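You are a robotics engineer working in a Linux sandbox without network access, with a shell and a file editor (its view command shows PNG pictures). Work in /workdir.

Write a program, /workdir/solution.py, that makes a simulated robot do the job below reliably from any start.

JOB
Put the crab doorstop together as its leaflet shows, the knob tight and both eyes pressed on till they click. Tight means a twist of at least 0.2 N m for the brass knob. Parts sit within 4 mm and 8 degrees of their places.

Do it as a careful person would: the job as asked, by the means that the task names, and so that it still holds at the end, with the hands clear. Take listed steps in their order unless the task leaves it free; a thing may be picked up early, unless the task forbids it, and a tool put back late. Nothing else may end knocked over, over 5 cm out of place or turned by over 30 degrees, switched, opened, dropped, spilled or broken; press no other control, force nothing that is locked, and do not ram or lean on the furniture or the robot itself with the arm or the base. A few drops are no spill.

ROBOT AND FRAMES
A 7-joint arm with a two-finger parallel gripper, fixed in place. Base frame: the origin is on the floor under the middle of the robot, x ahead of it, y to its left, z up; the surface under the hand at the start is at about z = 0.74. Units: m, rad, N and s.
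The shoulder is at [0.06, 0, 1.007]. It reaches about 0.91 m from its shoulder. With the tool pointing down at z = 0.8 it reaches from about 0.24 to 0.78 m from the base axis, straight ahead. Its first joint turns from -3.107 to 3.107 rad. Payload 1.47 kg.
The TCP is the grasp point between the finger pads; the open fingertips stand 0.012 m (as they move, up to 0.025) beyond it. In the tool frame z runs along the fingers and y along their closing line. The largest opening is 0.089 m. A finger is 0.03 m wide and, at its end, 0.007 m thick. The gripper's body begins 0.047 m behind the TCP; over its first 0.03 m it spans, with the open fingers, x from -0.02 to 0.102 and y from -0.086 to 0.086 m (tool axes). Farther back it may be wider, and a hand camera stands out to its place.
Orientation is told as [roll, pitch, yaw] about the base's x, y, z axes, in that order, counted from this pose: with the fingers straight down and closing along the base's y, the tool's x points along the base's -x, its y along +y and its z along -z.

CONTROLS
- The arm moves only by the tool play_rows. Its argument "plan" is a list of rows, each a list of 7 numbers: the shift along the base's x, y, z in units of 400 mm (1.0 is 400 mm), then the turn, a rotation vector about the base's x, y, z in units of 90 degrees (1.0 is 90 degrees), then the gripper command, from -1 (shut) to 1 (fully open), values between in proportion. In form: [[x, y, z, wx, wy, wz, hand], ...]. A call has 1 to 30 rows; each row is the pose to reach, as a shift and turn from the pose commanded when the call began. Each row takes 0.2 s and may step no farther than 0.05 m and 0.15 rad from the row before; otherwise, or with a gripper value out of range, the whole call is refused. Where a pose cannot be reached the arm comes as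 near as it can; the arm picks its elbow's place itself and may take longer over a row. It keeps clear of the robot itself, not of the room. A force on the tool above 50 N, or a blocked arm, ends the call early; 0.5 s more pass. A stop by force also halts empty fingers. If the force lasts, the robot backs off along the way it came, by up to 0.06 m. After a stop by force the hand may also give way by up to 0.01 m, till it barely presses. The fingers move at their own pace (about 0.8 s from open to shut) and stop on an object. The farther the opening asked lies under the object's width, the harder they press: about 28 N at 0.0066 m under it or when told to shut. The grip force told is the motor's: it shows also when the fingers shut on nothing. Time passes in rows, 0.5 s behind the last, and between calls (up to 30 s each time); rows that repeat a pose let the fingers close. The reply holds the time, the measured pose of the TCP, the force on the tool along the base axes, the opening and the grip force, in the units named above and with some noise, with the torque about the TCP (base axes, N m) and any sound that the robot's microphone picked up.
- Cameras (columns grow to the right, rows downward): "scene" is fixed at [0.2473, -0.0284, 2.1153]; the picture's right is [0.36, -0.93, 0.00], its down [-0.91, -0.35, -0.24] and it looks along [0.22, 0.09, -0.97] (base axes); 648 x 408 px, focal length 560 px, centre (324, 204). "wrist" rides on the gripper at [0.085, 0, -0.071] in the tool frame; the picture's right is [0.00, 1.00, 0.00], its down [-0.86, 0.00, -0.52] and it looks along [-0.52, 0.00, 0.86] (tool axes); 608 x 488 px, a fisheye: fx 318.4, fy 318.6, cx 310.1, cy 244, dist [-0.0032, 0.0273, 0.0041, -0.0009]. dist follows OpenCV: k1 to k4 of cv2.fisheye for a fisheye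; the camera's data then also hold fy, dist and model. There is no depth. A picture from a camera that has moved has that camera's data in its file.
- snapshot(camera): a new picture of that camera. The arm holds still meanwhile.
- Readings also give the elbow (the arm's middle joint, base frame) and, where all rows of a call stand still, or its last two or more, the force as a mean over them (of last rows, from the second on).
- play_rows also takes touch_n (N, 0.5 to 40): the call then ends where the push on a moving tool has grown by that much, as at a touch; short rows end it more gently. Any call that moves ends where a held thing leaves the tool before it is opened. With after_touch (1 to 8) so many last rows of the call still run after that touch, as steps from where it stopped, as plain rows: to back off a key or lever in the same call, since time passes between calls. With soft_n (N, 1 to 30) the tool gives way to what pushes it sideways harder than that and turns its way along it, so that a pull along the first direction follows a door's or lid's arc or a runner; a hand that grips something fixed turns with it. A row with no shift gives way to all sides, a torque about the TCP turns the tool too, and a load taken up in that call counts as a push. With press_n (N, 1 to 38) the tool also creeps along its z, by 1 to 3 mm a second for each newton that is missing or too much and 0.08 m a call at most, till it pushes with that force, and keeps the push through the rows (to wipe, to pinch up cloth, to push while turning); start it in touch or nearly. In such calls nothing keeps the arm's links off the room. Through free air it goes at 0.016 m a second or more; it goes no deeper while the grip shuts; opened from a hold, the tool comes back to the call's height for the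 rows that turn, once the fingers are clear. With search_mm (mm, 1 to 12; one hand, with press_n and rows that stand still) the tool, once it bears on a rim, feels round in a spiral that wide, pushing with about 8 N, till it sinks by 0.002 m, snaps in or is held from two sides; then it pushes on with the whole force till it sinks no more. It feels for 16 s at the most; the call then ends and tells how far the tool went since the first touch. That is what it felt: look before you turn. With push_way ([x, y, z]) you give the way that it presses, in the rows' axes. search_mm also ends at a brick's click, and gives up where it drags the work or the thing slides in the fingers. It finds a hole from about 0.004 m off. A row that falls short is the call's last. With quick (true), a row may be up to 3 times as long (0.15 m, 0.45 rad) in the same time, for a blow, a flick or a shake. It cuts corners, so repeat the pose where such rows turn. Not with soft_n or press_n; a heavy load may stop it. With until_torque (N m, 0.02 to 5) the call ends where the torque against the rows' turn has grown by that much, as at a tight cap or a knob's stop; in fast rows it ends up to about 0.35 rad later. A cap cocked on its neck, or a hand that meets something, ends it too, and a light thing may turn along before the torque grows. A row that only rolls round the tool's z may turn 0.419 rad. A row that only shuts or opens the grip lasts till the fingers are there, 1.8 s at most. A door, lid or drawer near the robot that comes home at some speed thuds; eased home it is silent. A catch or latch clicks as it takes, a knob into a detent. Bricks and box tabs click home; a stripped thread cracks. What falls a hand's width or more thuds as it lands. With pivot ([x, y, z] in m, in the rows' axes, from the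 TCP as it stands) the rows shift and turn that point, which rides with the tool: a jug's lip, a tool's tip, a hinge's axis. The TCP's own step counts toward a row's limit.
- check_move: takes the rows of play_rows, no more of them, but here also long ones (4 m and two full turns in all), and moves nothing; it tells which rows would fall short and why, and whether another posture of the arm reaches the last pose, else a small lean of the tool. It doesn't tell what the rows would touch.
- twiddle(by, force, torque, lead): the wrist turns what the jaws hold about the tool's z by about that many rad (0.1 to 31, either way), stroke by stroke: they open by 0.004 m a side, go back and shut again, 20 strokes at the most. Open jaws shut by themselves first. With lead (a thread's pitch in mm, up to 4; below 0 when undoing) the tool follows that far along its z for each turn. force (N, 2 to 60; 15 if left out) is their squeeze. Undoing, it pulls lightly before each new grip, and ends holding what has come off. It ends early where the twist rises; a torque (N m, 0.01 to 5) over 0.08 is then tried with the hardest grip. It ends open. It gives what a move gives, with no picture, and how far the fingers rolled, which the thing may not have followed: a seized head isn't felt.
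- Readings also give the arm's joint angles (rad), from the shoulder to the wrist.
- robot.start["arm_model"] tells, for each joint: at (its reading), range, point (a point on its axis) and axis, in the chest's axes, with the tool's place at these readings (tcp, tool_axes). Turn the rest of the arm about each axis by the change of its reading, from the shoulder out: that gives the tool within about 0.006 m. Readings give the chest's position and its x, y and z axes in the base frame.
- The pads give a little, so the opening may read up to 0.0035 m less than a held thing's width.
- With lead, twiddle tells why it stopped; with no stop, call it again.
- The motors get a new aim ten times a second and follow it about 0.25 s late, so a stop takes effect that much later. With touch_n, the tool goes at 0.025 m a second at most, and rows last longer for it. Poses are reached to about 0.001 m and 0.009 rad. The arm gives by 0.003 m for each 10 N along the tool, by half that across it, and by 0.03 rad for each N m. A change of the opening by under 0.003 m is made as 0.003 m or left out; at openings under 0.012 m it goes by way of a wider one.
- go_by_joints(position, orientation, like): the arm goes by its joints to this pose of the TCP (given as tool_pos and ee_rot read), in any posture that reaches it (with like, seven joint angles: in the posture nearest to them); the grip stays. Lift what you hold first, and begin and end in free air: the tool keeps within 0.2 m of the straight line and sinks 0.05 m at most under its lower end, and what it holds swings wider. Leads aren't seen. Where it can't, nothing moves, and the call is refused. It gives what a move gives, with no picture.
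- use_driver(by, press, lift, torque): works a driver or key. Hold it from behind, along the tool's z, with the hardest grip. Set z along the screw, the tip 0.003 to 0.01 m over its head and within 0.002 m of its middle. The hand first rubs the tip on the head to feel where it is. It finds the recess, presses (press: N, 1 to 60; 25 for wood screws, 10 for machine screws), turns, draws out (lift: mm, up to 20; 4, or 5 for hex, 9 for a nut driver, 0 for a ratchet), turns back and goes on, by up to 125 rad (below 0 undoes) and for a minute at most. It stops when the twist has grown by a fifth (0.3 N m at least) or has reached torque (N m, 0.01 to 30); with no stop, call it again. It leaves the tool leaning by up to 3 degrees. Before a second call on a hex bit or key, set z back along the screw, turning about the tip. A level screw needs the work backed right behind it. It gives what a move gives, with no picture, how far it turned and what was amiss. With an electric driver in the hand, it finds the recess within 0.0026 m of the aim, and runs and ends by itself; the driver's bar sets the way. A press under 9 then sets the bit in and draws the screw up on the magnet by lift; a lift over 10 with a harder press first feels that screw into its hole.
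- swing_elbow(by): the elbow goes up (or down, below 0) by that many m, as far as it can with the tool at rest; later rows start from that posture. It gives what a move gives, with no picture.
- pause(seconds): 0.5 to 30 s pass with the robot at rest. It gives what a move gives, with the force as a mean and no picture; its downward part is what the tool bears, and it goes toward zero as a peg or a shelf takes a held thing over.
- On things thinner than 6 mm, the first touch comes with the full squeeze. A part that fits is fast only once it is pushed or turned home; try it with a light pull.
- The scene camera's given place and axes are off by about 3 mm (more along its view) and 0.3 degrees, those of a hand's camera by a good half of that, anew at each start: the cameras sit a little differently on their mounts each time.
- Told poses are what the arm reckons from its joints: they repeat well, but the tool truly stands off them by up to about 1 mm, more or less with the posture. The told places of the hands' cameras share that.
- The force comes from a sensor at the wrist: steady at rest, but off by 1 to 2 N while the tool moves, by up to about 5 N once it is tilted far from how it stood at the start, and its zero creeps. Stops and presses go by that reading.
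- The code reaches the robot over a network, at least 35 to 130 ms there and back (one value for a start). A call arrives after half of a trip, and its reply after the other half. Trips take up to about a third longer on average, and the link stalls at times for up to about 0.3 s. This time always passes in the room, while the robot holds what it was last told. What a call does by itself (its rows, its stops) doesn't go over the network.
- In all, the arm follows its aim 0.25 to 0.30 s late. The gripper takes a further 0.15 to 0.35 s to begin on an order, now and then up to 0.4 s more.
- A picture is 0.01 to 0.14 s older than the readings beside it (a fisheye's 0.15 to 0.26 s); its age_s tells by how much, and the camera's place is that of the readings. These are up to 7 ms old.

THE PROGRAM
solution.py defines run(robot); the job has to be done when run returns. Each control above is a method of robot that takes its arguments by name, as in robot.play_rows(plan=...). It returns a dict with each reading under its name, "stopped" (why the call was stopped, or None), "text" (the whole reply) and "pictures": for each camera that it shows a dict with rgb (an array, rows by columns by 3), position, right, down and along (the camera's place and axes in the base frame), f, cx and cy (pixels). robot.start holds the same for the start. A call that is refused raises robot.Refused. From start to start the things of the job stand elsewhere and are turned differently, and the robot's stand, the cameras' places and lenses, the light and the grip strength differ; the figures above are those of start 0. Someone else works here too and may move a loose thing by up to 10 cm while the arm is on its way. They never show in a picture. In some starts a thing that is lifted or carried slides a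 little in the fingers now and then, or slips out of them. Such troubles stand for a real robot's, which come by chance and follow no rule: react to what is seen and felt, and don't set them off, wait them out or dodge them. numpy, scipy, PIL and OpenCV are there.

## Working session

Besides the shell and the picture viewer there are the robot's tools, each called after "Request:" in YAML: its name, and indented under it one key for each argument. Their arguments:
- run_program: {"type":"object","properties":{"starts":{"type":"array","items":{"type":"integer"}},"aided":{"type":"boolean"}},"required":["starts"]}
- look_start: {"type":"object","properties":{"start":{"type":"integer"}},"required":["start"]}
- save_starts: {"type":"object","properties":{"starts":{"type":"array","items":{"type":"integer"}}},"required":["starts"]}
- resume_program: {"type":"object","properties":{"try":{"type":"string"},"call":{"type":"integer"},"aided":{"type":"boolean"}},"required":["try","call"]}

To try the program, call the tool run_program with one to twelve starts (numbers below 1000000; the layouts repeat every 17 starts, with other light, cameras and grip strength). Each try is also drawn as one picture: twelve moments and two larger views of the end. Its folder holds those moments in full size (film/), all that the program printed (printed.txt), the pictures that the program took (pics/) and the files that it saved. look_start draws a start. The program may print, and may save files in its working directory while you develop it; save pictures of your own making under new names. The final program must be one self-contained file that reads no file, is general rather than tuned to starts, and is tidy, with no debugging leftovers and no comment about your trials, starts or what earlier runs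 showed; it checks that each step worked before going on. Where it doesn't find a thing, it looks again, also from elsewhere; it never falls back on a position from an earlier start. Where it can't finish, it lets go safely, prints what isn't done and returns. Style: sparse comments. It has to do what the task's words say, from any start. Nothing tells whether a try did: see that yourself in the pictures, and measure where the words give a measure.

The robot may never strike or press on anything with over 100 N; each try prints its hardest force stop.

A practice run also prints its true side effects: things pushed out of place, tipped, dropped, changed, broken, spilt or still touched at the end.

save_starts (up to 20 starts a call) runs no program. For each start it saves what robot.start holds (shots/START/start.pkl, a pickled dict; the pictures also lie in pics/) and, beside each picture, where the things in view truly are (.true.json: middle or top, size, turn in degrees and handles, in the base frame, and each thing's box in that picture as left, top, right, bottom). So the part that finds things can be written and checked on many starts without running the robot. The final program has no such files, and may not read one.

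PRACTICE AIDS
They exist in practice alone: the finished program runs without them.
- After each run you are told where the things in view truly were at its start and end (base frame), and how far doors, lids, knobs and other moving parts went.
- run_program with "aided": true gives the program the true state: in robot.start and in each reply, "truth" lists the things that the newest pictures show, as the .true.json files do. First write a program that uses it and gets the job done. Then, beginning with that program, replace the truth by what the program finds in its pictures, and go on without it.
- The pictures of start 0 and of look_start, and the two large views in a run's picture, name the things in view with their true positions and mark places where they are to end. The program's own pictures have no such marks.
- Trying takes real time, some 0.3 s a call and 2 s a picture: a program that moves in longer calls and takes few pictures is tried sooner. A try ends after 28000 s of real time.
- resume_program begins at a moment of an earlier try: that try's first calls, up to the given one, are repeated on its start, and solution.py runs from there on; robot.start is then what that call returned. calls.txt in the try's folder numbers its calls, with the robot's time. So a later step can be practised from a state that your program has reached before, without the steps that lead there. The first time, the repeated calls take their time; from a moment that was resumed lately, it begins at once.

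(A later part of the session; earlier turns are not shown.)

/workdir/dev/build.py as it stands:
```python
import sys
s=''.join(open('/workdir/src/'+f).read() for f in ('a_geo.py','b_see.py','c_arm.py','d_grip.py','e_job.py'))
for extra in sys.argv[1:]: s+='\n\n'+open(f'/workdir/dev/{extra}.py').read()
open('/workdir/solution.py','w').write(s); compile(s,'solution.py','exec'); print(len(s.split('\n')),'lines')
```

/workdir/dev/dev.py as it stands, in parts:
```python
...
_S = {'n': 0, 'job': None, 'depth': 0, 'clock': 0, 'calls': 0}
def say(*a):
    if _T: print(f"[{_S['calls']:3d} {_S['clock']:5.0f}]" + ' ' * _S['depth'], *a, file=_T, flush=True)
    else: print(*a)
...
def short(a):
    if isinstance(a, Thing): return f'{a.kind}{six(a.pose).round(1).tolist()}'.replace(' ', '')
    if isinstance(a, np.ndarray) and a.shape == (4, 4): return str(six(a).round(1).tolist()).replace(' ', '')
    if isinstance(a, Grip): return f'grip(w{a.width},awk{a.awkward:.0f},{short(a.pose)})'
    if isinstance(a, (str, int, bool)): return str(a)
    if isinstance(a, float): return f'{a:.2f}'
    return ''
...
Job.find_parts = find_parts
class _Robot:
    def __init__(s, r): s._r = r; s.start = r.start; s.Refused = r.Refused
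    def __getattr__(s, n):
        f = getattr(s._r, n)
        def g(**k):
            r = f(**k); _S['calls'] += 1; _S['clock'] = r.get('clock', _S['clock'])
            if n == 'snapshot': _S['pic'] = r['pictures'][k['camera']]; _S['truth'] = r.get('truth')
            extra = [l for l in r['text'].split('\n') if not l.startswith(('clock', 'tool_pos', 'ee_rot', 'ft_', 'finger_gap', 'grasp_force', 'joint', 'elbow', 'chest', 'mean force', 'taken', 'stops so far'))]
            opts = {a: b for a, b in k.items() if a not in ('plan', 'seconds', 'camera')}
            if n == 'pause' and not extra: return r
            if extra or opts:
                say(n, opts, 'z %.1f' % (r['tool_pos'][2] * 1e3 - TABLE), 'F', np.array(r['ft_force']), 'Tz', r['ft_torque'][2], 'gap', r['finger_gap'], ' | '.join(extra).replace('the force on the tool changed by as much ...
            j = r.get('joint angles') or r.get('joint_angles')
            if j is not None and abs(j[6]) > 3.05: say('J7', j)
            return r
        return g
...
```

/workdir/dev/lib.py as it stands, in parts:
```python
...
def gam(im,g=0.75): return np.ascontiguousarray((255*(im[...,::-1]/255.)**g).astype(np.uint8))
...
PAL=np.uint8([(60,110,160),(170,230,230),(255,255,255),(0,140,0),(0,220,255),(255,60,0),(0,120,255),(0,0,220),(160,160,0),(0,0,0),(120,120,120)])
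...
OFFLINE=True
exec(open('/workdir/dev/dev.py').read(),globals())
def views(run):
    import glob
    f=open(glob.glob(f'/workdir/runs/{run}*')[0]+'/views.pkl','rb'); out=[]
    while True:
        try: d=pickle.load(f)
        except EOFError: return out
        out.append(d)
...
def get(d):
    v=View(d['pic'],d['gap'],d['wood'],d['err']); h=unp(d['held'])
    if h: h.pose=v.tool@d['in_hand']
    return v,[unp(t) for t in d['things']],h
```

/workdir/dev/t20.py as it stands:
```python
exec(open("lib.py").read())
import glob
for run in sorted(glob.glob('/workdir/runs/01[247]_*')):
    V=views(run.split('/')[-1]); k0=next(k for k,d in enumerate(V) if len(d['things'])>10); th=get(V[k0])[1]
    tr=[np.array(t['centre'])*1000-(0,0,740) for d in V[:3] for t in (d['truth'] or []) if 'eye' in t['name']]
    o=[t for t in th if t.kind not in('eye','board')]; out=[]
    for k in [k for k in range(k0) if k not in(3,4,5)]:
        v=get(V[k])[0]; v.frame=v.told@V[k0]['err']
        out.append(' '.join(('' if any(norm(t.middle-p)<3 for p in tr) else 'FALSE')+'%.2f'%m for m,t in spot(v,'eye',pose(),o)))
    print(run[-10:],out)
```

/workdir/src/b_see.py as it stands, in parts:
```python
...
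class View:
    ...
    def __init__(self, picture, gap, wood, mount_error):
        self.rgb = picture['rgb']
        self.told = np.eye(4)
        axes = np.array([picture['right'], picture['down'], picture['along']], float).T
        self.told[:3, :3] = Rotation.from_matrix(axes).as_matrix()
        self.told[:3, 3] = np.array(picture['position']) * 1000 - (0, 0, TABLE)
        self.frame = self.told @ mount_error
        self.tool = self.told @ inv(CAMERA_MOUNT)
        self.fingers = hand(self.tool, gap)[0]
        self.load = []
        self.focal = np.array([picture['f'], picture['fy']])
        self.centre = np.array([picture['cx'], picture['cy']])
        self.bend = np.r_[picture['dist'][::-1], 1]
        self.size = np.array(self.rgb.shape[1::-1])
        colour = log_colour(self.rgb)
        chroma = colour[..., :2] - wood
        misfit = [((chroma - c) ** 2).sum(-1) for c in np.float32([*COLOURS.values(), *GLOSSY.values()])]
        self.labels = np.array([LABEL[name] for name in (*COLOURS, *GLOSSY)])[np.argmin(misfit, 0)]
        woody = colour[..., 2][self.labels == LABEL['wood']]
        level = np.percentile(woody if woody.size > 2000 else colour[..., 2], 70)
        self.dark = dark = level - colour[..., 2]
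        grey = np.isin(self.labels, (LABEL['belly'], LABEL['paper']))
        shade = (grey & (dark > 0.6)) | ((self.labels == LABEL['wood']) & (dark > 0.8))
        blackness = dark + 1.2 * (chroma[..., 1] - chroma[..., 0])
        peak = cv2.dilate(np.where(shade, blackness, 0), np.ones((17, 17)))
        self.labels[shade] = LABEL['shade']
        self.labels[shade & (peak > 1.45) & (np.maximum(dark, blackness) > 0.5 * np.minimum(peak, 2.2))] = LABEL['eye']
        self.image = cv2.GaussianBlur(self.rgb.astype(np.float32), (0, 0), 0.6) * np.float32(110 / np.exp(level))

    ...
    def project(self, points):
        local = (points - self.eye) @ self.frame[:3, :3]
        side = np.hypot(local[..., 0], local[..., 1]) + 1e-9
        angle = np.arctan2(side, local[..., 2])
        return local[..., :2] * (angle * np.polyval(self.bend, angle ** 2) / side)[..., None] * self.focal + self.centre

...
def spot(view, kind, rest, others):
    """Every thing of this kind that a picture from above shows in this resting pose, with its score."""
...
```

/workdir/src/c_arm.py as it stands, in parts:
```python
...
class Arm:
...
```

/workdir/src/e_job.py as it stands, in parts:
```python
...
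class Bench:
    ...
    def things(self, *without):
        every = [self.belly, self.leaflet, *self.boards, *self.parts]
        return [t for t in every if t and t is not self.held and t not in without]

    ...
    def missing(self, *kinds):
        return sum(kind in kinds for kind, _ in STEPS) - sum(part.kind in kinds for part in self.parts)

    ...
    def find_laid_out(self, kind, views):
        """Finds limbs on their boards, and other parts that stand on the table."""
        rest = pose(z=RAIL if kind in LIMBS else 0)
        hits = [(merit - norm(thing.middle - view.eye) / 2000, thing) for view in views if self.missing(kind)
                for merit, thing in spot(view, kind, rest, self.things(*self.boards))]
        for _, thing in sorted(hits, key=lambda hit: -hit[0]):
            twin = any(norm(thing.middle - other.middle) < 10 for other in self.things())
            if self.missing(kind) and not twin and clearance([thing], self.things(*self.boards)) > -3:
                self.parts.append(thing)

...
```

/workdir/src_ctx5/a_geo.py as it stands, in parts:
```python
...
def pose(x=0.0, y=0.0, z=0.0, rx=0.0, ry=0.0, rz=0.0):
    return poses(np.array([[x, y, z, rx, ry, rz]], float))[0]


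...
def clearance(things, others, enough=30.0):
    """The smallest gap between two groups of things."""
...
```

```bash
cd /workdir/dev; cat t8.py | head -30; cat > t21.py <<'E'
exec(open("lib.py").read())
import glob
ims=[]
for run in ['014_start3','014_start4','014_start7','017_start2','017_start8']:
    V=views(run); k0=next(k for k,d in enumerate(V) if len(d['things'])>10); th=get(V[k0])[1]
    tr=[np.array(t['centre'])*1000-(0,0,740) for d in V[:3] for t in (d['truth'] or []) if 'eye' in t['name']]
    o=[t for t in th if t.kind not in('eye','board')]
    for k in range(3):
        v=get(V[k])[0]; v.frame=v.told@V[k0]['err']
        for m,t in spot(v,'eye',pose(),o):
            if not any(norm(t.middle-p)<3 for p in tr):
                print(run,k,round(m,2),short(t),round(clearance([t],o),1))
                x,y=v.project(t.middle).astype(int); x=np.clip(x,30,570); y=np.clip(y,30,450)
                ims.append(np.vstack([cv2.resize(im[y-30:y+30,x-30:x+30],(200,200),interpolation=cv2.INTER_NEAREST) for im in (gam(v.rgb),PAL[v.labels])]))
cv2.imwrite('/workdir/v/a.png',np.hstack(ims))
E
python t21.py
```

```text
exec(open("lib.py").read())
import sys
for run in sys.argv[1:]:
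    V=views(run); log=pickle.load(open(f'/workdir/runs/{run}/drops.pkl','rb')); strays=[]; out=[]
    first_things=get(V[6])[1]; G=Ground([get(V[k]|{'err':V[6]['err']})[0] for k in range(3)],[t for t in first_things if t.kind!='leaflet'])
    for kind,c,n0,t in log:
        far=[get(V[n0+k])[0] for k in range(3)]; close=[get(V[n0+3+k])[0] for k in range(3)]; things=get(V[n0+3])[1]
        others=things+strays
        P=[(p,sz+2*(not G.lookup(G.known,p))) for v in far for p,sz in patches(v,kind,others)]
        near=min(P,key=lambda q:norm(q[0]-c))[0] if P else c
        th=_seek(close,kind,near,others)
        if th is None: print(kind,'NONE'); continue
        print(f"{kind:7s} true {[round(o,1) for p,o in P if norm((p-c)[:2])<35]} false {sorted(round(o,1) for p,o in P if norm((p-c)[:2])>=35)[:4]} err {(th.middle-c).round(1)} tilt {tilt(th.pose):.0f}/{t['tilt']}")
        out.append((kind,th.pose,[(o.kind,o.pose) for o in things],[(o.kind,o.pose) for o in strays]))
        strays.append(th)
    pickle.dump((out,G.known),open(f'/tmp/{run}.pkl','wb'))
    cv2.imwrite(f'../v/{run}.png',np.uint8(np.clip(G.gaps(first_things),0,60)*3+G.known*60)[::-1,::-1])
014_start3 0 0.87 eye[624.6,-235.4,0.0,-0.0,0.0,-0.0] -0.1
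014_start3 1 0.9 eye[578.6,186.5,-0.0,0.0,0.0,-0.0] 1.2
014_start3 1 0.87 eye[657.8,-146.2,0.0,-0.0,0.0,-0.0] -0.4
014_start4 0 0.86 eye[527.3,-207.3,0.0,-0.0,0.0,-0.0] 1.6
014_start7 1 0.86 eye[582.5,-159.5,-0.0,-0.0,0.0,-0.0] -0.2
017_start2 0 1.0 eye[506.6,-115.0,-0.0,-0.0,0.0,0.0] 3.1
017_start8 2 0.93 eye[576.7,327.1,0.0,0.0,-0.0,0.0] 4.2
```

View /workdir/v/a.png

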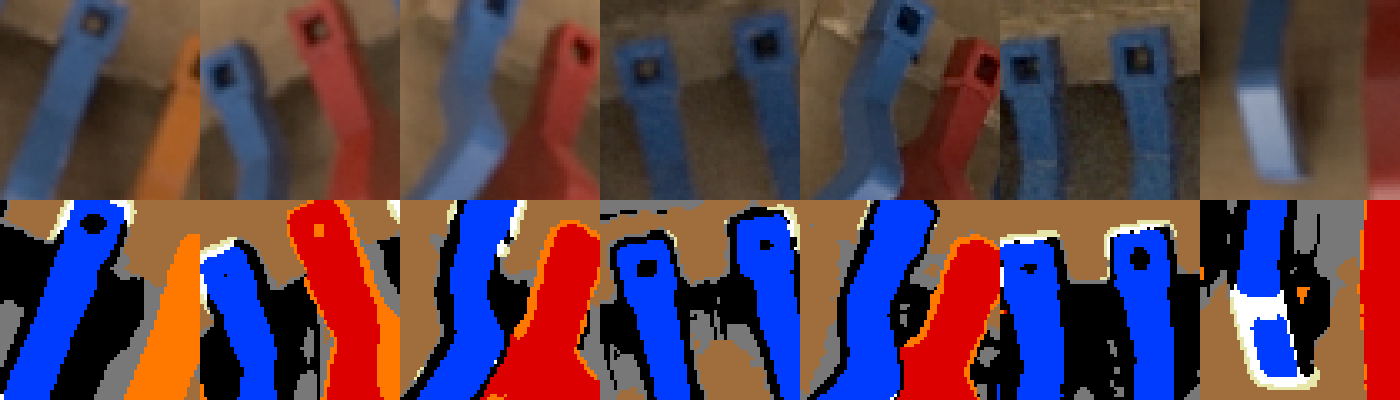

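```bash
cd /workdir; python - <<'E'
def sub(p,a,b):
    s=open(p).read(); assert s.count(a)==1,(p,a,s.count(a)); open(p,'w').write(s.replace(a,b))
sub('src/b_see.py',"peak = cv2.dilate(np.where(shade, blackness, 0), np.ones((17, 17)))","peak = cv2.dilate(cv2.erode(np.where(shade, blackness, 0), np.ones((3, 3))), np.ones((19, 19)))")
sub('src/b_see.py',"(peak > 1.45) & (np.maximum(dark, blackness) > 0.5 * np.minimum(peak, 2.2))","(peak > 1.3) & (np.maximum(dark, blackness) > 0.55 * np.minimum(peak, 2))")
sub('src/e_job.py',"""            if self.missing(kind) and not twin and clearance([thing], self.things(*self.boards)) > -3:
""","""            shadow = kind == 'eye' and clearance([thing], filter(racked, self.parts)) < 7
            if self.missing(kind) and not twin and not shadow and clearance([thing], self.things(*self.boards)) > -3:
""")
E
cd dev; python t20.py; ls ../runs/*/drops.pkl; python t8.py $(ls ../runs/*/drops.pkl | cut -d/ -f3) 2>&1 | cut -c1-130
```

```text
012_start0 ['1.22 1.14', '', '', '1.22 1.21', 'FALSE0.96', '', '', '', '']
012_start1 ['1.18 1.17', '', '']
012_start3 ['1.13 1.13', 'FALSE0.92 1.13', '']
014_start0 ['1.15 1.18', 'FALSE0.94', '']
014_start1 ['1.18 1.21', 'FALSE1.00', '']
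014_start3 ['FALSE0.86 1.18 1.09', 'FALSE0.93 FALSE0.88 1.13', '']
014_start4 ['FALSE0.86 FALSE0.87 1.12 1.08', '', '']
014_start6 ['1.17 1.15', '1.17', '']
014_start7 ['1.20 1.11', '1.21', '']
017_start0 ['1.21 1.17', 'FALSE0.91', '']
017_start1 ['1.18 1.21', 'FALSE0.82', '']
017_start2 ['1.12 1.11', '1.20', 'FALSE0.84 FALSE0.86 FALSE0.83']
017_start4 ['1.08 1.15', '', '']
017_start5 ['1.09 1.16', '1.16', '']
017_start8 ['1.04 1.14', '1.16', '']
../runs/013_start5/drops.pkl
../runs/013_start8/drops.pkl
../runs/013_start9/drops.pkl
leg     true [0.1, 0.0, 0.1] false [] err [1.1 1.9 0.3] tilt 90/90
pincer  true [0.3, 0.4, 0.4] false [] err [-0.3 -0.6  0.4] tilt 79/79
paddle  true [0.3, 0.2] false [2.2] err [ 1.2  0.7 -0.1] tilt 52/54
leg     true [0.4, 0.1, 0.2] false [1.8, 1.9] err [ 1.4 -1.8 -0.3] tilt 92/90
eye     true [np.float32(1.4), np.float32(0.2), np.float32(0.5)] false [np.float32(0.4), 0.5, 0.5, 0.8] err [-0.1 -0.3  0.2] tilt 
knob    true [0.1, 0.0, 0.8] false [] err [ 0.4  0.  -0.1] tilt 168/167
leg     true [0.2, 1.0, 1.6, 0.8] false [0.8, 1.4, 1.9, 2.0] err [ 1.3  0.9 -0.5] tilt 93/92
pincer  true [0.4, 0.3, 2.3, 0.0] false [] err [0.2 1.1 0.8] tilt 81/81
paddle  true [0.2, 0.3] false [] err [ 0.8  0.5 -1. ] tilt 1/0
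shell   true [0.4, 0.2, 0.0] false [] err [ 0.3  0.5 -0.3] tilt 13/13
leg     true [0.3, 0.2, 0.3] false [] err [ 0.4 -1.5  0.1] tilt 98/97
pincer  true [0.4, 0.3, 0.3] false [] err [ 0.2  0.9 -1. ] tilt 90/90
paddle  true [0.2, 0.4, 0.2] false [1.8] err [ 0.2 -0.2 -0.7] tilt 140/140
leg     true [0.3, 0.1, 0.4] false [2.0, 2.2] err [ 0.1 -0.2 -3. ] tilt 1/0
leg     true [0.8, 0.6, 1.5] false [0.9, 1.2, 1.8] err [ 1.  -0.3 -1.7] tilt 43/43
pincer  true [0.1, 0.3] false [] err [ 0.3 -0.2 -1.4] tilt 1/0
paddle  true [0.4, 0.1, 0.1] false [1.3] err [-0.4 -0.4 -1.1] tilt 15/15
shell   true [0.4, 0.2, 0.1] false [] err [-0.4  0.   0.4] tilt 6/6
leg     true [0.4, 0.2, 0.0] false [] err [ 1.4  0.7 -1.1] tilt 0/0
pincer  true [0.5, 0.4, 0.3] false [] err [1.6 0.5 0.2] tilt 102/104
paddle  true [0.2, 0.1] false [2.1] err [ 1.2 -0.2  0.5] tilt 6/6
leg     true [0.8, 0.1, 0.5, 0.5] false [] err [0.8 2.7 1. ] tilt 103/104
knob    true [0.0, 0.0, 0.0] false [] err [1.3 0.7 0.5] tilt 0/0
leg     true [0.0, 0.0, 0.1] false [0.9, 1.0, 1.2] err [2.1 0.8 0.3] tilt 90/90
pincer  true [0.4, 0.4] false [1.4] err [1.7 0.4 0.5] tilt 115/113
paddle  true [0.1, 0.7, 0.2] false [] err [ 1.2  1.3 -0.2] tilt 1/0
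shell   true [0.2, 0.1] false [1.1] err [1.1 0.5 0.5] tilt 0/0
```

```bash
cd /workdir; python - <<'E'
p='dev/dev.py'; s=open(p).read()
s=s.replace("            r = f(**k); _S['calls'] += 1;","""            try: r = f(**k)
            except s.Refused as e: say('REFUSED', n, e); raise
            if n == 'check_move':
                if 'fall short' in r['text']: say('SHORT', r['text'][:150])
                return r
            _S['calls'] += 1;""")
s=s.replace("            opts = {a: b for a, b in k.items() if a not in ('plan', 'seconds', 'camera')}","            opts = {a: b for a, b in k.items() if a not in ('plan', 'seconds', 'camera', 'position', 'orientation', 'like')}\n            if n == 'go_by_joints': extra.append(str(r['joint angles']))")
s=s.replace("class _Robot:","""_grip = Arm.grip
def grip(self, opening):
    _grip(self, opening)
    if opening == 0: say('shut on %.1f' % self.gap)
Arm.grip = grip
class _Robot:""")
open(p,'w').write(s)
E
cat > dev/s.sh <<'E'
#!/bin/bash
# summary of a run's traces
for d in /workdir/runs/$1*; do echo "== $(basename $d)"; grep -E "INJECT|TROUBLE|Traceback|Error|shift|slide_belly|seek|J7|SHORT|REFUSED|cpu|out of reach|search_mm|-> False" $d/trace.txt | grep -v "injected slip" | sed -E 's/grip\((w[0-9.]+,awk[0-9]+),[^)]*\)/\1/; s/\.[0-9]+([],])/\1/g; s/the arm stopped: stopped in row [0-9]+: //; s/; the commanded.*//; s/play_rows \{.press_n.: 6.*touch:/search/; s/ +/ /g' | cut -c1-${2:-110} | head -${3:-30}; tail -1 $d/printed.txt | cut -c1-90; done
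E
python dev/build.py dev inj
```

```text
1834 lines
```

Request:
run_program:
  starts: [10,11,12,13,14,15,16,9]
  aided: true

```text
start 10: the program ran to its end; ended at 1837 s after 1267 calls; force stops 0; side effects: none; picture: runs/020_start10/film.png
truly, at the start (base frame, m): walking leg middle [0.538, 0.272, 0.775], turned 173.0 degrees; swimming paddle middle [0.535, 0.237, 0.769], turned 173.0 degrees; walking leg middle [0.529, 0.202, 0.775], turned 173.0 degrees; pincer middle [0.515, 0.169, 0.778], turned 173.0 degrees; walking leg middle [0.52, 0.133, 0.775], turned 173.0 degrees; walking leg middle [0.585, -0.126, 0.775], turned 177.0 degrees; pincer middle [0.574, -0.161, 0.778], turned 177.0 degrees; walking leg middle [0.582, -0.196, 0.775], turned 177.0 degrees; walking leg middle [0.58, -0.231, 0.775], turned 177.0 degrees; swimming paddle middle [0.579, -0.266, 0.769], turned 177.0 degrees; carapace middle [0.68, 0.289, 0.752], turned -94.0 degrees; brass knob middle [0.696, -0.156, 0.751], turned -77.0 degrees; crab eye middle [0.794, -0.225, 0.752], turned -62.0 degrees; crab eye middle [0.708, -0.263, 0.752], turned -107.0 degrees; peg board middle [0.518, 0.204, 0.755], turned -97.0 degrees
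truly, at the end (base frame, m): walking leg middle [0.75, 0.131, 0.769], turned 66.0 degrees; swimming paddle middle [0.782, -0.013, 0.763], turned -30.0 degrees; walking leg middle [0.711, 0.144, 0.769], turned 88.0 degrees; pincer middle [0.515, 0.169, 0.778], turned 173.0 degrees; walking leg middle [0.67, 0.132, 0.769], turned 115.0 degrees; walking leg middle [0.67, -0.055, 0.769], turned -117.0 degrees; pincer middle [0.574, -0.161, 0.778], turned 177.0 degrees; walking leg middle [0.713, -0.067, 0.769], turned -88.0 degrees; walking leg middle [0.754, -0.053, 0.769], turned -62.0 degrees; swimming paddle middle [0.781, 0.2, 0.759], turned 0.0 degrees; carapace middle [0.68, 0.289, 0.752], turned -94.0 degrees; brass knob middle [0.696, -0.156, 0.751], turned -77.0 degrees; crab eye middle [0.794, -0.225, 0.752], turned -62.0 degrees; crab eye middle [0.708, -0.263, 0.752], turned -107.0 degrees; peg board middle [0.518, 0.204, 0.755], turned -97.0 degrees; peg board middle [0.571, -0.196, 0.755], turned -93.0 degrees
Stopped: the crab is not where it was. Not fitted: swimming paddle, pincer, pincer, carapace, brass knob, eye, eye

start 11: the program ran to its end; ended at 1184 s after 688 calls; force stops 0; side effects: none; picture: runs/020_start11/film.png
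truly, at the start (base frame, m): walking leg middle [0.473, 0.267, 0.775], turned -155.0 degrees; swimming paddle middle [0.489, 0.236, 0.769], turned -155.0 degrees; walking leg middle [0.503, 0.204, 0.775], turned -155.0 degrees; pincer middle [0.509, 0.168, 0.778], turned -155.0 degrees; walking leg middle [0.532, 0.141, 0.775], turned -155.0 degrees; walking leg middle [0.539, -0.066, 0.775], turned 158.0 degrees; pincer middle [0.516, -0.095, 0.778], turned 158.0 degrees; walking leg middle [0.512, -0.131, 0.775], turned 158.0 degrees; walking leg middle [0.499, -0.163, 0.775], turned 158.0 degrees; swimming paddle middle [0.487, -0.196, 0.769], turned 158.0 degrees; carapace middle [0.763, 0.343, 0.752], turned -89.0 degrees; brass knob middle [0.696, -0.085, 0.751], turned -102.0 degrees; crab eye middle [0.655, -0.291, 0.752], turned -85.0 degrees; crab eye middle [0.708, -0.183, 0.752], turned -80.0 degrees; peg board middle [0.502, -0.127, 0.755], turned -112.0 degrees
truly, at the end (base frame, m): walking leg middle [0.749, 0.13, 0.769], turned 62.0 degrees; swimming paddle middle [0.777, 0.09, 0.763], turned 31.0 degrees; walking leg middle [0.71, 0.144, 0.769], turned 85.0 degrees; pincer middle [0.623, 0.094, 0.772], turned 153.0 degrees; walking leg middle [0.664, 0.131, 0.769], turned 118.0 degrees; walking leg middle [0.749, -0.052, 0.769], turned -62.0 degrees; pincer middle [0.624, -0.019, 0.772], turned -152.0 degrees; walking leg middle [0.666, -0.056, 0.769], turned -115.0 degrees; walking leg middle [0.709, -0.067, 0.769], turned -88.0 degrees; swimming paddle middle [0.778, -0.012, 0.763], turned -30.0 degrees; carapace middle [0.706, 0.039, 0.782], turned -90.0 degrees; brass knob middle [0.705, 0.039, 0.806], turned -127.0 degrees; crab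 eye middle [0.663, 0.055, 0.796], turned -84.0 degrees; crab eye middle [0.664, 0.021, 0.796], turned -78.0 degrees; peg board middle [0.493, 0.199, 0.755], turned -65.0 degrees; green pane middle [0.575, 0.49, 0.795], turned 0.0 degrees
The crab doorstop is together.

start 12: the program ran to its end; ended at 1788 s after 1089 calls; force stops 0; side effects: none; picture: runs/020_start12/film.png
truly, at the start (base frame, m): walking leg middle [0.487, 0.319, 0.775], turned 176.0 degrees; swimming paddle middle [0.486, 0.284, 0.769], turned 176.0 degrees; walking leg middle [0.482, 0.249, 0.775], turned 176.0 degrees; pincer middle [0.47, 0.215, 0.778], turned 176.0 degrees; walking leg middle [0.477, 0.179, 0.775], turned 176.0 degrees; walking leg middle [0.618, -0.151, 0.775], turned -175.0 degrees; pincer middle [0.611, -0.187, 0.778], turned -175.0 degrees; walking leg middle [0.623, -0.221, 0.775], turned -175.0 degrees; walking leg middle [0.626, -0.256, 0.775], turned -175.0 degrees; swimming paddle middle [0.631, -0.29, 0.769], turned -175.0 degrees; carapace middle [0.639, 0.28, 0.752], turned -92.0 degrees; brass knob middle [0.725, -0.199, 0.751], turned -86.0 degrees; crab eye middle [0.762, -0.27, 0.752], turned -67.0 degrees; crab eye middle [0.72, -0.308, 0.752], turned -60.0 degrees; peg board middle [0.613, -0.222, 0.755], turned -85.0 degrees
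truly, at the end (base frame, m): walking leg middle [0.763, 0.13, 0.769], turned 61.0 degrees; swimming paddle middle [0.791, 0.091, 0.763], turned 30.0 degrees; walking leg middle [0.721, 0.145, 0.769], turned 88.0 degrees; pincer middle [0.637, 0.095, 0.772], turned 153.0 degrees; walking leg middle [0.681, 0.133, 0.769], turned 114.0 degrees; walking leg middle [0.68, -0.054, 0.769], turned -116.0 degrees; pincer middle [0.637, -0.018, 0.772], turned -152.0 degrees; walking leg middle [0.722, -0.066, 0.769], turned -88.0 degrees; walking leg middle [0.763, -0.052, 0.769], turned -62.0 degrees; swimming paddle middle [0.791, -0.012, 0.763], turned -31.0 degrees; carapace middle [0.72, 0.039, 0.782], turned -90.0 degrees; brass knob middle [0.719, 0.04, 0.806], turned -108.0 degrees; crab eye middle [0.677, 0.056, 0.796], turned -69.0 degrees; crab eye middle [0.677, 0.022, 0.796], turned -62.0 degrees; peg board middle [0.471, 0.25, 0.755], turned -94.0 degrees; green pane middle [0.575, 0.49, 0.795], turned 0.0 degrees
The crab doorstop is together.

start 13: the program ran to its end; ended at 1218 s after 737 calls; force stops 0; side effects: none; picture: runs/020_start13/film.png
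truly, at the start (base frame, m): walking leg middle [0.514, 0.397, 0.775], turned -159.0 degrees; swimming paddle middle [0.528, 0.365, 0.769], turned -159.0 degrees; walking leg middle [0.539, 0.332, 0.775], turned -159.0 degrees; pincer middle [0.543, 0.296, 0.778], turned -159.0 degrees; walking leg middle [0.564, 0.267, 0.775], turned -159.0 degrees; walking leg middle [0.538, -0.106, 0.775], turned 161.0 degrees; pincer middle [0.517, -0.136, 0.778], turned 161.0 degrees; walking leg middle [0.515, -0.172, 0.775], turned 161.0 degrees; walking leg middle [0.503, -0.205, 0.775], turned 161.0 degrees; swimming paddle middle [0.493, -0.239, 0.769], turned 161.0 degrees; carapace middle [0.723, 0.29, 0.752], turned -95.0 degrees; brass knob middle [0.644, -0.141, 0.751], turned -55.0 degrees; crab eye middle [0.807, -0.242, 0.752], turned -90.0 degrees; crab eye middle [0.793, -0.302, 0.752], turned -127.0 degrees; peg board middle [0.505, -0.169, 0.755], turned -109.0 degrees; crab belly middle [0.72, 0.04, 0.775], turned -90.0 degrees
truly, at the end (base frame, m): walking leg middle [0.752, 0.124, 0.769], turned 63.0 degrees; swimming paddle middle [0.782, 0.085, 0.763], turned 31.0 degrees; walking leg middle [0.712, 0.139, 0.769], turned 88.0 degrees; pincer middle [0.627, 0.088, 0.772], turned 153.0 degrees; walking leg middle [0.67, 0.126, 0.769], turned 116.0 degrees; walking leg middle [0.671, -0.061, 0.769], turned -115.0 degrees; pincer middle [0.628, -0.024, 0.772], turned -152.0 degrees; walking leg middle [0.712, -0.073, 0.769], turned -88.0 degrees; walking leg middle [0.753, -0.058, 0.769], turned -62.0 degrees; swimming paddle middle [0.782, -0.018, 0.763], turned -30.0 degrees; carapace middle [0.71, 0.032, 0.782], turned -90.0 degrees; brass knob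 middle [0.71, 0.033, 0.806], turned -80.0 degrees; crab eye middle [0.668, 0.015, 0.796], turned -89.0 degrees; crab eye middle [0.668, 0.049, 0.796], turned -127.0 degrees; peg board middle [0.53, 0.328, 0.755], turned -69.0 degrees; green pane middle [0.575, 0.49, 0.795], turned 0.0 degrees
The crab doorstop is together.

start 14: the program ran to its end; ended at 2398 s after 1590 calls; force stops 0; side effects: none; picture: runs/020_start14/film.png
truly, at the start (base frame, m): walking leg middle [0.559, 0.383, 0.775], turned -154.0 degrees; swimming paddle middle [0.576, 0.352, 0.769], turned -154.0 degrees; walking leg middle [0.59, 0.32, 0.775], turned -154.0 degrees; pincer middle [0.597, 0.284, 0.778], turned -154.0 degrees; walking leg middle [0.62, 0.257, 0.775], turned -154.0 degrees; walking leg middle [0.578, -0.133, 0.775], turned 174.0 degrees; pincer middle [0.565, -0.167, 0.778], turned 174.0 degrees; walking leg middle [0.571, -0.203, 0.775], turned 174.0 degrees; walking leg middle [0.567, -0.237, 0.775], turned 174.0 degrees; swimming paddle middle [0.565, -0.272, 0.769], turned 174.0 degrees; carapace middle [0.753, 0.294, 0.752], turned -88.0 degrees; brass knob middle [0.684, -0.111, 0.751], turned -98.0 degrees; crab eye middle [0.758, -0.216, 0.752], turned -67.0 degrees; crab eye middle [0.808, -0.228, 0.752], turned -124.0 degrees; peg board middle [0.561, -0.202, 0.755], turned -96.0 degrees; crab belly middle [0.72, 0.04, 0.775], turned -90.0 degrees
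truly, at the end (base frame, m): walking leg middle [0.717, -0.168, 0.761], turned 27.0 degrees; swimming paddle middle [0.576, 0.352, 0.769], turned -154.0 degrees; walking leg middle [0.723, 0.145, 0.769], turned 88.0 degrees; pincer middle [0.597, 0.284, 0.778], turned -154.0 degrees; walking leg middle [0.681, 0.134, 0.769], turned 115.0 degrees; walking leg middle [0.68, -0.054, 0.769], turned -116.0 degrees; pincer middle [0.565, -0.167, 0.778], turned 174.0 degrees; walking leg middle [0.764, 0.13, 0.769], turned 62.0 degrees; walking leg middle [0.729, -0.082, 0.747], turned -40.0 degrees; swimming paddle middle [0.565, -0.272, 0.769], turned 174.0 degrees; carapace middle [0.753, 0.294, 0.752], turned -88.0 degrees; brass knob middle [0.686, -0.112, 0.751], turned -96.0 degrees; crab eye middle [0.758, -0.216, 0.752], turned -67.0 degrees; crab eye middle [0.808, -0.228, 0.752], turned -124.0 degrees; peg board middle [0.561, -0.202, 0.755], turned -96.0 degrees; crab belly middle [0.72, 0.039, 0.775], turned -90.0 degrees
Stopped: the walking leg does not go on. Not fitted: walking leg, swimming paddle, swimming paddle, pincer, pincer, carapace, brass knob, eye, eye

start 15: the program ran to its end; ended at 435 s after 314 calls; force stops 0; side effects: none; picture: runs/020_start15/film.png
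truly, at the start (base frame, m): walking leg middle [0.608, 0.345, 0.775], turned 178.0 degrees; swimming paddle middle [0.609, 0.31, 0.769], turned 178.0 degrees; walking leg middle [0.606, 0.275, 0.775], turned 178.0 degrees; pincer middle [0.596, 0.24, 0.778], turned 178.0 degrees; walking leg middle [0.604, 0.205, 0.775], turned 178.0 degrees; walking leg middle [0.631, -0.152, 0.775], turned 149.0 degrees; pincer middle [0.605, -0.177, 0.778], turned 149.0 degrees; walking leg middle [0.595, -0.212, 0.775], turned 149.0 degrees; walking leg middle [0.578, -0.242, 0.775], turned 149.0 degrees; swimming paddle middle [0.561, -0.273, 0.769], turned 149.0 degrees; carapace middle [0.745, 0.317, 0.752], turned -86.0 degrees; brass knob middle [0.627, -0.056, 0.751], turned -63.0 degrees; crab eye middle [0.808, -0.231, 0.752], turned -75.0 degrees; crab eye middle [0.768, -0.297, 0.752], turned -60.0 degrees
truly, at the end (base frame, m): walking leg middle [0.608, 0.345, 0.775], turned 178.0 degrees; swimming paddle middle [0.609, 0.31, 0.769], turned 178.0 degrees; walking leg middle [0.722, 0.145, 0.769], turned 88.0 degrees; pincer middle [0.596, 0.24, 0.778], turned 178.0 degrees; walking leg middle [0.681, 0.134, 0.769], turned 115.0 degrees; walking leg middle [0.68, -0.054, 0.769], turned -115.0 degrees; pincer middle [0.605, -0.177, 0.778], turned 149.0 degrees; walking leg middle [0.733, -0.027, 0.763], turned -106.0 degrees; walking leg middle [0.578, -0.242, 0.775], turned 149.0 degrees; swimming paddle middle [0.561, -0.273, 0.769], turned 149.0 degrees; carapace middle [0.745, 0.317, 0.752], turned -86.0 degrees; brass knob middle [0.627, -0.056, 0.751], turned -63.0 degrees; crab eye middle [0.808, -0.231, 0.752], turned -75.0 degrees; crab eye middle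 [0.768, -0.297, 0.752], turned -60.0 degrees; peg board middle [0.586, -0.207, 0.755], turned -121.0 degrees; crab belly middle [0.72, 0.04, 0.775], turned -90.0 degrees
Stopped: there is no way to move the walking leg. Not fitted: walking leg, walking leg, walking leg, swimming paddle, swimming paddle, pincer, pincer, carapace, brass knob, eye, eye

start 16: the program ran to its end; ended at 1198 s after 721 calls; force stops 0; side effects: none; picture: runs/020_start16/film.png
truly, at the start (base frame, m): walking leg middle [0.493, 0.31, 0.775], turned -175.0 degrees; swimming paddle middle [0.498, 0.275, 0.769], turned -175.0 degrees; walking leg middle [0.499, 0.24, 0.775], turned -175.0 degrees; pincer middle [0.493, 0.205, 0.778], turned -175.0 degrees; walking leg middle [0.506, 0.171, 0.775], turned -175.0 degrees; walking leg middle [0.509, -0.146, 0.775], turned -169.0 degrees; pincer middle [0.506, -0.182, 0.778], turned -169.0 degrees; walking leg middle [0.522, -0.215, 0.775], turned -169.0 degrees; walking leg middle [0.529, -0.249, 0.775], turned -169.0 degrees; swimming paddle middle [0.537, -0.283, 0.769], turned -169.0 degrees; carapace middle [0.669, 0.326, 0.752], turned -76.0 degrees; brass knob middle [0.715, -0.177, 0.751], turned -99.0 degrees; crab eye middle [0.647, -0.268, 0.752], turned -101.0 degrees; crab eye middle [0.796, -0.198, 0.752], turned -75.0 degrees; peg board middle [0.512, -0.217, 0.755], turned -79.0 degrees; crab belly middle [0.72, 0.04, 0.775], turned -90.0 degrees
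truly, at the end (base frame, m): walking leg middle [0.706, 0.136, 0.769], turned 89.0 degrees; swimming paddle middle [0.776, 0.083, 0.763], turned 31.0 degrees; walking leg middle [0.665, 0.124, 0.769], turned 115.0 degrees; pincer middle [0.622, 0.086, 0.772], turned 153.0 degrees; walking leg middle [0.667, -0.064, 0.769], turned -114.0 degrees; walking leg middle [0.709, -0.075, 0.769], turned -87.0 degrees; pincer middle [0.623, -0.027, 0.772], turned -151.0 degrees; walking leg middle [0.749, -0.06, 0.769], turned -62.0 degrees; walking leg middle [0.747, 0.122, 0.769], turned 62.0 degrees; swimming paddle middle [0.777, -0.02, 0.763], turned -29.0 degrees; carapace middle [0.706, 0.03, 0.782], turned -90.0 degrees; brass knob middle [0.705, 0.03, 0.806], turned -127.0 degrees; crab eye middle [0.663, 0.014, 0.796], turned 136.0 degrees; crab eye middle [0.664, 0.048, 0.796], turned -75.0 degrees; peg board middle [0.489, 0.239, 0.755], turned -85.0 degrees; green pane middle [0.575, 0.49, 0.795], turned 0.0 degrees
The crab doorstop is together.

start 9: the program ran to its end; ended at 968 s after 558 calls; force stops 1, the hardest at 50 N; side effects: none; picture: runs/020_start9/film.png
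truly, at the start (base frame, m): walking leg middle [0.494, 0.248, 0.775], turned -150.0 degrees; swimming paddle middle [0.512, 0.219, 0.769], turned -150.0 degrees; walking leg middle [0.529, 0.188, 0.775], turned -150.0 degrees; pincer middle [0.538, 0.152, 0.778], turned -150.0 degrees; walking leg middle [0.563, 0.127, 0.775], turned -150.0 degrees; walking leg middle [0.495, -0.067, 0.775], turned -159.0 degrees; pincer middle [0.499, -0.103, 0.778], turned -159.0 degrees; walking leg middle [0.52, -0.132, 0.775], turned -159.0 degrees; walking leg middle [0.533, -0.165, 0.775], turned -159.0 degrees; swimming paddle middle [0.547, -0.197, 0.769], turned -159.0 degrees; carapace middle [0.719, 0.276, 0.752], turned -107.0 degrees; brass knob middle [0.753, -0.135, 0.751], turned -78.0 degrees; crab eye middle [0.793, -0.199, 0.752], turned -66.0 degrees; crab eye middle [0.676, -0.321, 0.752], turned -104.0 degrees; peg board middle [0.511, -0.136, 0.755], turned -69.0 degrees
truly, at the end (base frame, m): walking leg middle [0.758, 0.129, 0.769], turned 62.0 degrees; swimming paddle middle [0.787, 0.09, 0.763], turned 31.0 degrees; walking leg middle [0.717, 0.144, 0.769], turned 88.0 degrees; pincer middle [0.633, 0.094, 0.772], turned 152.0 degrees; walking leg middle [0.675, 0.132, 0.769], turned 116.0 degrees; walking leg middle [0.677, -0.056, 0.769], turned -114.0 degrees; pincer middle [0.633, -0.019, 0.772], turned -152.0 degrees; walking leg middle [0.721, -0.067, 0.769], turned -84.0 degrees; walking leg middle [0.759, -0.053, 0.769], turned -61.0 degrees; swimming paddle middle [0.788, -0.013, 0.763], turned -30.0 degrees; carapace middle [0.716, 0.038, 0.782], turned -89.0 degrees; brass knob middle [0.715, 0.038, 0.806], turned -103.0 degrees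; crab eye middle [0.673, 0.055, 0.796], turned -65.0 degrees; crab eye middle [0.674, 0.021, 0.796], turned -104.0 degrees; peg board middle [0.519, 0.182, 0.755], turned -60.0 degrees; green pane middle [0.575, 0.49, 0.795], turned 0.0 degrees
The crab doorstop is together.
```

```bash
cd /workdir; dev/s.sh 020 110 22
```

```text
== 020_start10
[ 21 36] slide_belly [709,40,-0,0,-0,-90]
[100 170] INJECT drop leg[693,-64,100,0,0,-111]
[126 213] seek leg [ 661.79 -112.38 15. ] v 21 leg[679,-69,15,-70,122,-80] [118.44 0.85 0.8 0]
[126 213] shift leg[679,-69,15,-70,122,-80] w10,awk44 [531,-49,8,-8,-124,124]
[135 235] TROUBLE the walking leg has slipped from the fingers
[157 272] seek leg [ 661.17 -118.82 15. ] v 28 leg[676,-74,14,-72,116,-79] [116.4 0.9 0.87 0]
[157 272] shift leg[676,-74,14,-72,116,-79] w11,awk29 [594,34,8,-3,-126,127]
[173 302] shift leg[594,34,8,-3,-126,127] w11,awk29 [541,59,1,-8,-8,-91]
[221 389] INJECT drop leg[679,-125,100,0,-0,-129]
[245 428] seek leg [ 658.03 -166.88 15. ] v 42 leg[673,-129,3,-27,-14,-124] [25.2 0.86 0.88 0]
[245 428] shift leg[673,-129,3,-27,-14,-124] w12,awk8 [752,-149,1,-8,-7,-96]
[316 542] TROUBLE the crab is not where it was
[328 562] shift paddle[749,72,43,0,-0,30] w12,awk4 [750,216,2,-4,-15,-29]
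[354 618] TROUBLE the crab is not where it was
[366 639] shift paddle[749,72,46,0,0,29] w12,awk4 [751,216,2,-4,-15,-29]
[386 677] TROUBLE the crab is not where it was
[398 698] shift paddle[749,73,44,-0,-0,30] w12,awk4 [750,216,2,-4,-15,-29]
[422 748] INJECT drop paddle[808,173,131,18,-9,-148]
[445 783] seek paddle [781.24 85.4 15. ] v 75 paddle[799,134,8,-57,84,-83] [90. 0.68 0.84 0]
[445 783] shift paddle[799,134,8,-57,84,-83] w14,awk27 [607,52,8,-8,121,-121]
[463 815] shift paddle[607,52,8,-8,121,-121] w40,awk36 [598,45,2,-18,-6,-139]
[516 911] TROUBLE the crab is not where it was
Stopped: the crab is not where it was. Not fitted: swimming paddle, pincer, pincer, carapa
== 020_start11
[ 21 38] shift knob[696,-87,-0,0,0,-0] w31,awk0 [652,-152,0,0,0,-0]
[ 38 78] slide_belly [705,39,-0,-0,-0,-90]
[ 61 113] INJECT drop leg[574,-80,78,0,-0,157]
[ 87 158] seek leg [530.57 -94.74 15. ] v 14 leg[574,-81,20,0,-0,160] [0.56 0.96 0.76 0]
[ 97 181] INJECT drop leg[614,133,100,-0,0,174]
[121 220] seek leg [587.23 116.6 15. ] v 21 leg[633,132,10,3,-134,117] [97.65 0.81 0.84 0]
[121 220] shift leg[633,132,10,3,-134,117] w14,awk28 [644,302,8,-51,90,-89]
[137 254] shift leg[644,302,8,-51,90,-89] w11,awk29 [671,264,1,-16,-0,-178]
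[263 469] TROUBLE the fingers did not get the walking leg
[286 506] seek leg [530.17 -93.88 15. ] v 47 leg[574,-81,20,1,-0,160] [0.85 0.95 0.9 0]
[286 506] shift leg[574,-81,20,1,-0,160] w12,awk10 [557,12,1,14,-2,160]
[295 525] TROUBLE the fingers did not get the walking leg
[316 558] seek leg [530.39 -93.78 15. ] v 54 leg[574,-81,20,0,-1,160] [1. 0.97 0.88 0]
[316 558] shift leg[574,-81,20,0,-1,160] w12,awk31 [557,12,1,14,-2,159]
[381 674] INJECT drop paddle[680,104,101,-3,1,88]
[407 718] seek paddle [699.53 132.35 15. ] v 69 paddle[700,78,42,-22,16,104] [24.02 0.95 0.87 0]
[407 718] shift paddle[700,78,42,-22,16,104] w12,awk29 [611,215,2,10,-13,75]
[593 1184] cpu 90
The crab doorstop is together.
== 020_start12
[185 322] INJECT drop paddle[668,132,101,-4,3,87]
[211 367] seek paddle [682.45 212.66 15. ] v 33 paddle[683,267,20,-62,79,-62] [94.08 1. 0.85 0]
[211 367] shift paddle[683,267,20,-62,79,-62] w14,awk21 [735,227,8,-72,-65,67]
[229 407] shift paddle[735,227,8,-72,-65,67] w40,awk36 [688,378,2,-4,-14,-33]
[238 424] TROUBLE the fingers did not get the swimming paddle
[259 460] seek paddle [725.6 261.48 15. ] v 42 paddle[734,226,8,-72,-64,66] [90. 0.89 0.93 0]
[269 483] seek shell [633.55 340.2 15. ] v 45 shell[638,363,0,-0,-0,-93] [0. 0.91 0.93 0.9 ]
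[269 483] shift paddle[734,226,8,-72,-64,66] w14,awk21 [577,25,8,-56,-86,88]
[286 515] shift paddle[577,25,8,-56,-86,88] w40,awk36 [583,36,2,19,-6,143]
[314 568] INJECT drop paddle[708,49,99,2,3,62]
[340 613] seek paddle [737.99 82.39 15. ] v 56 paddle[696,42,24,89,29,42] [91.52 0.87 0.9 0]
[340 613] shift paddle[696,42,24,89,29,42] w44,awk34 [534,86,8,85,-34,-36]
[360 658] shift paddle[534,86,8,85,-34,-36] w40,awk36 [507,64,2,-2,-15,-14]
[370 676] TROUBLE the held thing left the tool
[394 717] seek paddle [543.78 33.61 15. ] v 65 paddle[516,72,8,85,-35,-37] [90. 0.95 0.96 0]
[394 717] shift paddle[516,72,8,85,-35,-37] w14,awk21 [537,77,8,76,-58,-60]
[404 735] TROUBLE the held thing left the tool
[428 779] seek paddle [540.95 38.96 15. ] v 72 paddle[519,72,8,84,-39,-41] [90. 0.89 0.98 0]
[428 779] shift paddle[519,72,8,84,-39,-41] w14,awk21 [522,88,8,84,-39,-41]
[442 804] shift paddle[522,88,8,84,-39,-41] w14,awk21 [522,88,8,84,-39,-41]
[456 825] shift paddle[522,88,8,84,-39,-41] w14,awk21 [522,88,8,84,-39,-41]
[474 850] shift paddle[522,88,8,84,-39,-41] w14,awk21 [522,88,8,84,-39,-41]
The crab doorstop is together.
== 020_start13
[ 39 69] slide_belly [709,29,-0,0,0,-90]
[ 54 93] shift shell[722,290,-0,-0,0,-95] w38,awk7 [731,296,0,-0,-0,-125]
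[ 82 141] INJECT drop leg[687,-26,44,0,0,-114]
[ 95 162] shift leg[574,-119,21,0,-0,160] w12,awk0 [525,-35,1,14,-2,160]
[194 319] INJECT drop leg[568,-192,99,0,-0,176]
[220 360] seek leg [ 513. -202.71 15. ] v 37 leg[557,-191,33,18,122,-117] [92.96 0.9 0.94 0]
[230 383] seek leg [ 518.72 -211.72 15. ] v 40 NONE None
[239 400] seek leg [537.78 425.96 15. ] v 43 leg[550,410,19,-1,-0,-159] [0.86 0.9 0.97 0]
[239 400] shift leg[557,-191,33,18,122,-117] w11,awk29 [674,-254,8,-4,-126,126]
[255 431] shift leg[674,-254,8,-4,-126,126] w11,awk29 [665,-283,1,13,-4,146]
[284 478] INJECT drop leg[663,-286,66,13,-4,145]
[308 517] seek leg [ 652.68 -293.41 15. ] v 54 leg[690,-301,1,14,-2,156] [10.5 0.62 0.88 0]
[318 539] seek leg [ 652.96 -288.95 15. ] v 57 NONE None
[327 556] seek leg [538.53 426.11 15. ] v 60 leg[550,410,20,-0,0,-159] [0.57 0.9 0.94 0]
[327 556] shift leg[690,-301,1,14,-2,156] w12,awk8 [673,-308,1,11,-5,127]
[377 638] TROUBLE the held thing left the tool
[401 677] seek leg [592.91 354.99 15. ] v 72 leg[627,362,2,-19,-5,-148] [14.89 0.85 0.91 0]
[401 677] shift leg[627,362,2,-19,-5,-148] w12,awk18 [653,361,1,11,-6,119]
[554 936] search [-0, 0, -0] | stopped in row 12: it sank and bears again, or is held from two sides
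[631 1218] cpu 76
The crab doorstop is together.
== 020_start14
[ 31 68] INJECT drop leg[696,-19,101,-0,0,-115]
[ 57 115] seek leg [690.82 -65.91 15. ] v 10 leg[700,-22,25,-41,93,-79] [91.5 0.8 0.89 0]
[ 57 115] shift leg[700,-22,25,-41,93,-79] w10,awk40 [609,36,8,0,126,-126]
[ 73 147] shift leg[609,36,8,0,126,-126] w11,awk29 [602,42,1,-13,-3,-148]
[185 349] INJECT drop leg[693,-101,101,0,0,-116]
[209 389] seek leg [ 703.31 -115.65 15. ] v 33 leg[723,-75,5,-8,-7,-119] [9.25 0.63 0.55 0.7 ]
[209 389] shift leg[723,-75,5,-8,-7,-119] w12,awk10 [717,-169,1,-11,-6,-119]
[212 398] TROUBLE the walking leg is not where it was
[235 439] seek leg [ 703.21 -116.58 15. ] v 40 leg[722,-74,1,-11,-6,-119] [10.5 0. 0.8 0]
[235 439] shift leg[722,-74,1,-11,-6,-119] w12,awk26 [733,-153,1,-11,-6,-119]
[238 448] TROUBLE the walking leg is not where it was
[261 488] seek leg [ 703.21 -115.84 15. ] v 47 leg[722,-75,1,-10,-6,-118] [10.5 0. 0.66 0]
[261 488] shift leg[722,-75,1,-10,-6,-118] w12,awk31 [733,-153,1,-10,-6,-118]
[289 536] INJECT drop leg[740,-59,99,-3,-0,-81]
[315 580] seek leg [752.02 -61.56 15. ] v 56 leg[721,-13,31,-72,63,-35] [93.7 0.86 0.82 0]
[315 580] shift leg[721,-13,31,-72,63,-35] w11,awk29 [610,47,8,-7,-125,125]
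[334 617] shift leg[610,47,8,-7,-125,125] w11,awk29 [607,36,1,16,-0,173]
[417 760] TROUBLE the walking leg does not go on
[428 780] shift leg[744,-18,44,-0,0,-62] w12,awk0 [700,-184,1,2,-10,27]
[488 888] TROUBLE the walking leg does not go on
[499 908] shift leg[743,-17,41,-0,0,-61] w12,awk0 [684,-184,1,2,-10,28]
[557 1014] TROUBLE the walking leg does not go on
Stopped: the walking leg does not go on. Not fitted: walking leg, swimming paddle, swimmin
== 020_start15
[ 91 155] INJECT drop leg[718,-37,100,-0,-0,-95]
[117 196] seek leg [731.69 -46.17 15. ] v 19 leg[730,13,24,-50,76,-79] [82.18 0.89 0.88 0]
[255 435] cpu 89
Stopped: there is no way to move the walking leg. Not fitted: walking leg, walking leg, wa
== 020_start16
[ 21 36] slide_belly [704,29,-0,-0,-0,-90]
[ 44 81] INJECT drop leg[681,89,100,-0,-0,115]
[ 70 122] seek leg [680.3 130.39 15. ] v 12 leg[685,90,26,47,89,72] [91.75 0.8 0.83 0]
[ 70 122] shift leg[685,90,26,47,89,72] w10,awk40 [526,-15,8,57,84,82]
[ 88 155] shift leg[526,-15,8,57,84,82] w11,awk29 [501,-3,1,4,-9,50]
[199 349] INJECT drop leg[633,188,100,0,0,132]
[223 386] seek leg [606.51 218. 15. ] v 35 leg[647,193,8,-45,-98,100] [90. 0.79 0.9 0]
[223 386] shift leg[647,193,8,-45,-98,100] w14,awk28 [527,21,8,-64,-77,79]
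[241 416] shift leg[527,21,8,-64,-77,79] w11,awk29 [531,29,1,12,-5,131]
[293 500] INJECT drop leg[566,-241,77,-0,-0,-169]
[318 539] seek leg [ 534.32 -250.66 15. ] v 49 leg[572,-240,30,8,1,-171] [5.91 0.84 0.88 0]
[491 980] TROUBLE the held thing left the tool
[513 1015] seek eye [ 573.54 -149.92 15. ] v 79 eye[564,-147,5,64,66,73] [84. 0.79 0.72 0]
[513 1015] shift eye[564,-147,5,64,66,73] w15,awk16 [603,-123,5,84,1,1]
[532 1059] shift eye[603,-123,5,84,1,1] w15,awk26 [604,-136,0,0,0,61]
[618 1198] cpu 87
The crab doorstop is together.
== 020_start9
[ 21 34] slide_belly [716,35,0,0,0,-90]
[ 44 77] INJECT drop leg[597,145,56,-0,0,-150]
[ 57 98] shift leg[598,146,21,-0,0,-150] w12,awk0 [586,57,1,-13,-3,-149]
[155 260] INJECT drop leg[742,-19,45,0,-0,-61]
[168 281] shift leg[569,-151,22,-0,-0,-158] w12,awk0 [588,-251,1,-14,-2,-158]
[187 311] INJECT drop leg[669,-125,98,-6,1,-110]
[213 353] seek leg [ 712.41 -113.17 15. ] v 34 leg[712,-63,14,89,-73,-40] [112. 0.96 0.96 0]
[213 353] shift leg[712,-63,14,89,-73,-40] w10,awk37 [684,-144,8,77,-56,-58]
[232 390] shift leg[684,-144,8,77,-56,-58] w11,awk29 [701,-222,1,-15,-2,-163]
[484 968] cpu 52
The crab doorstop is together.
```

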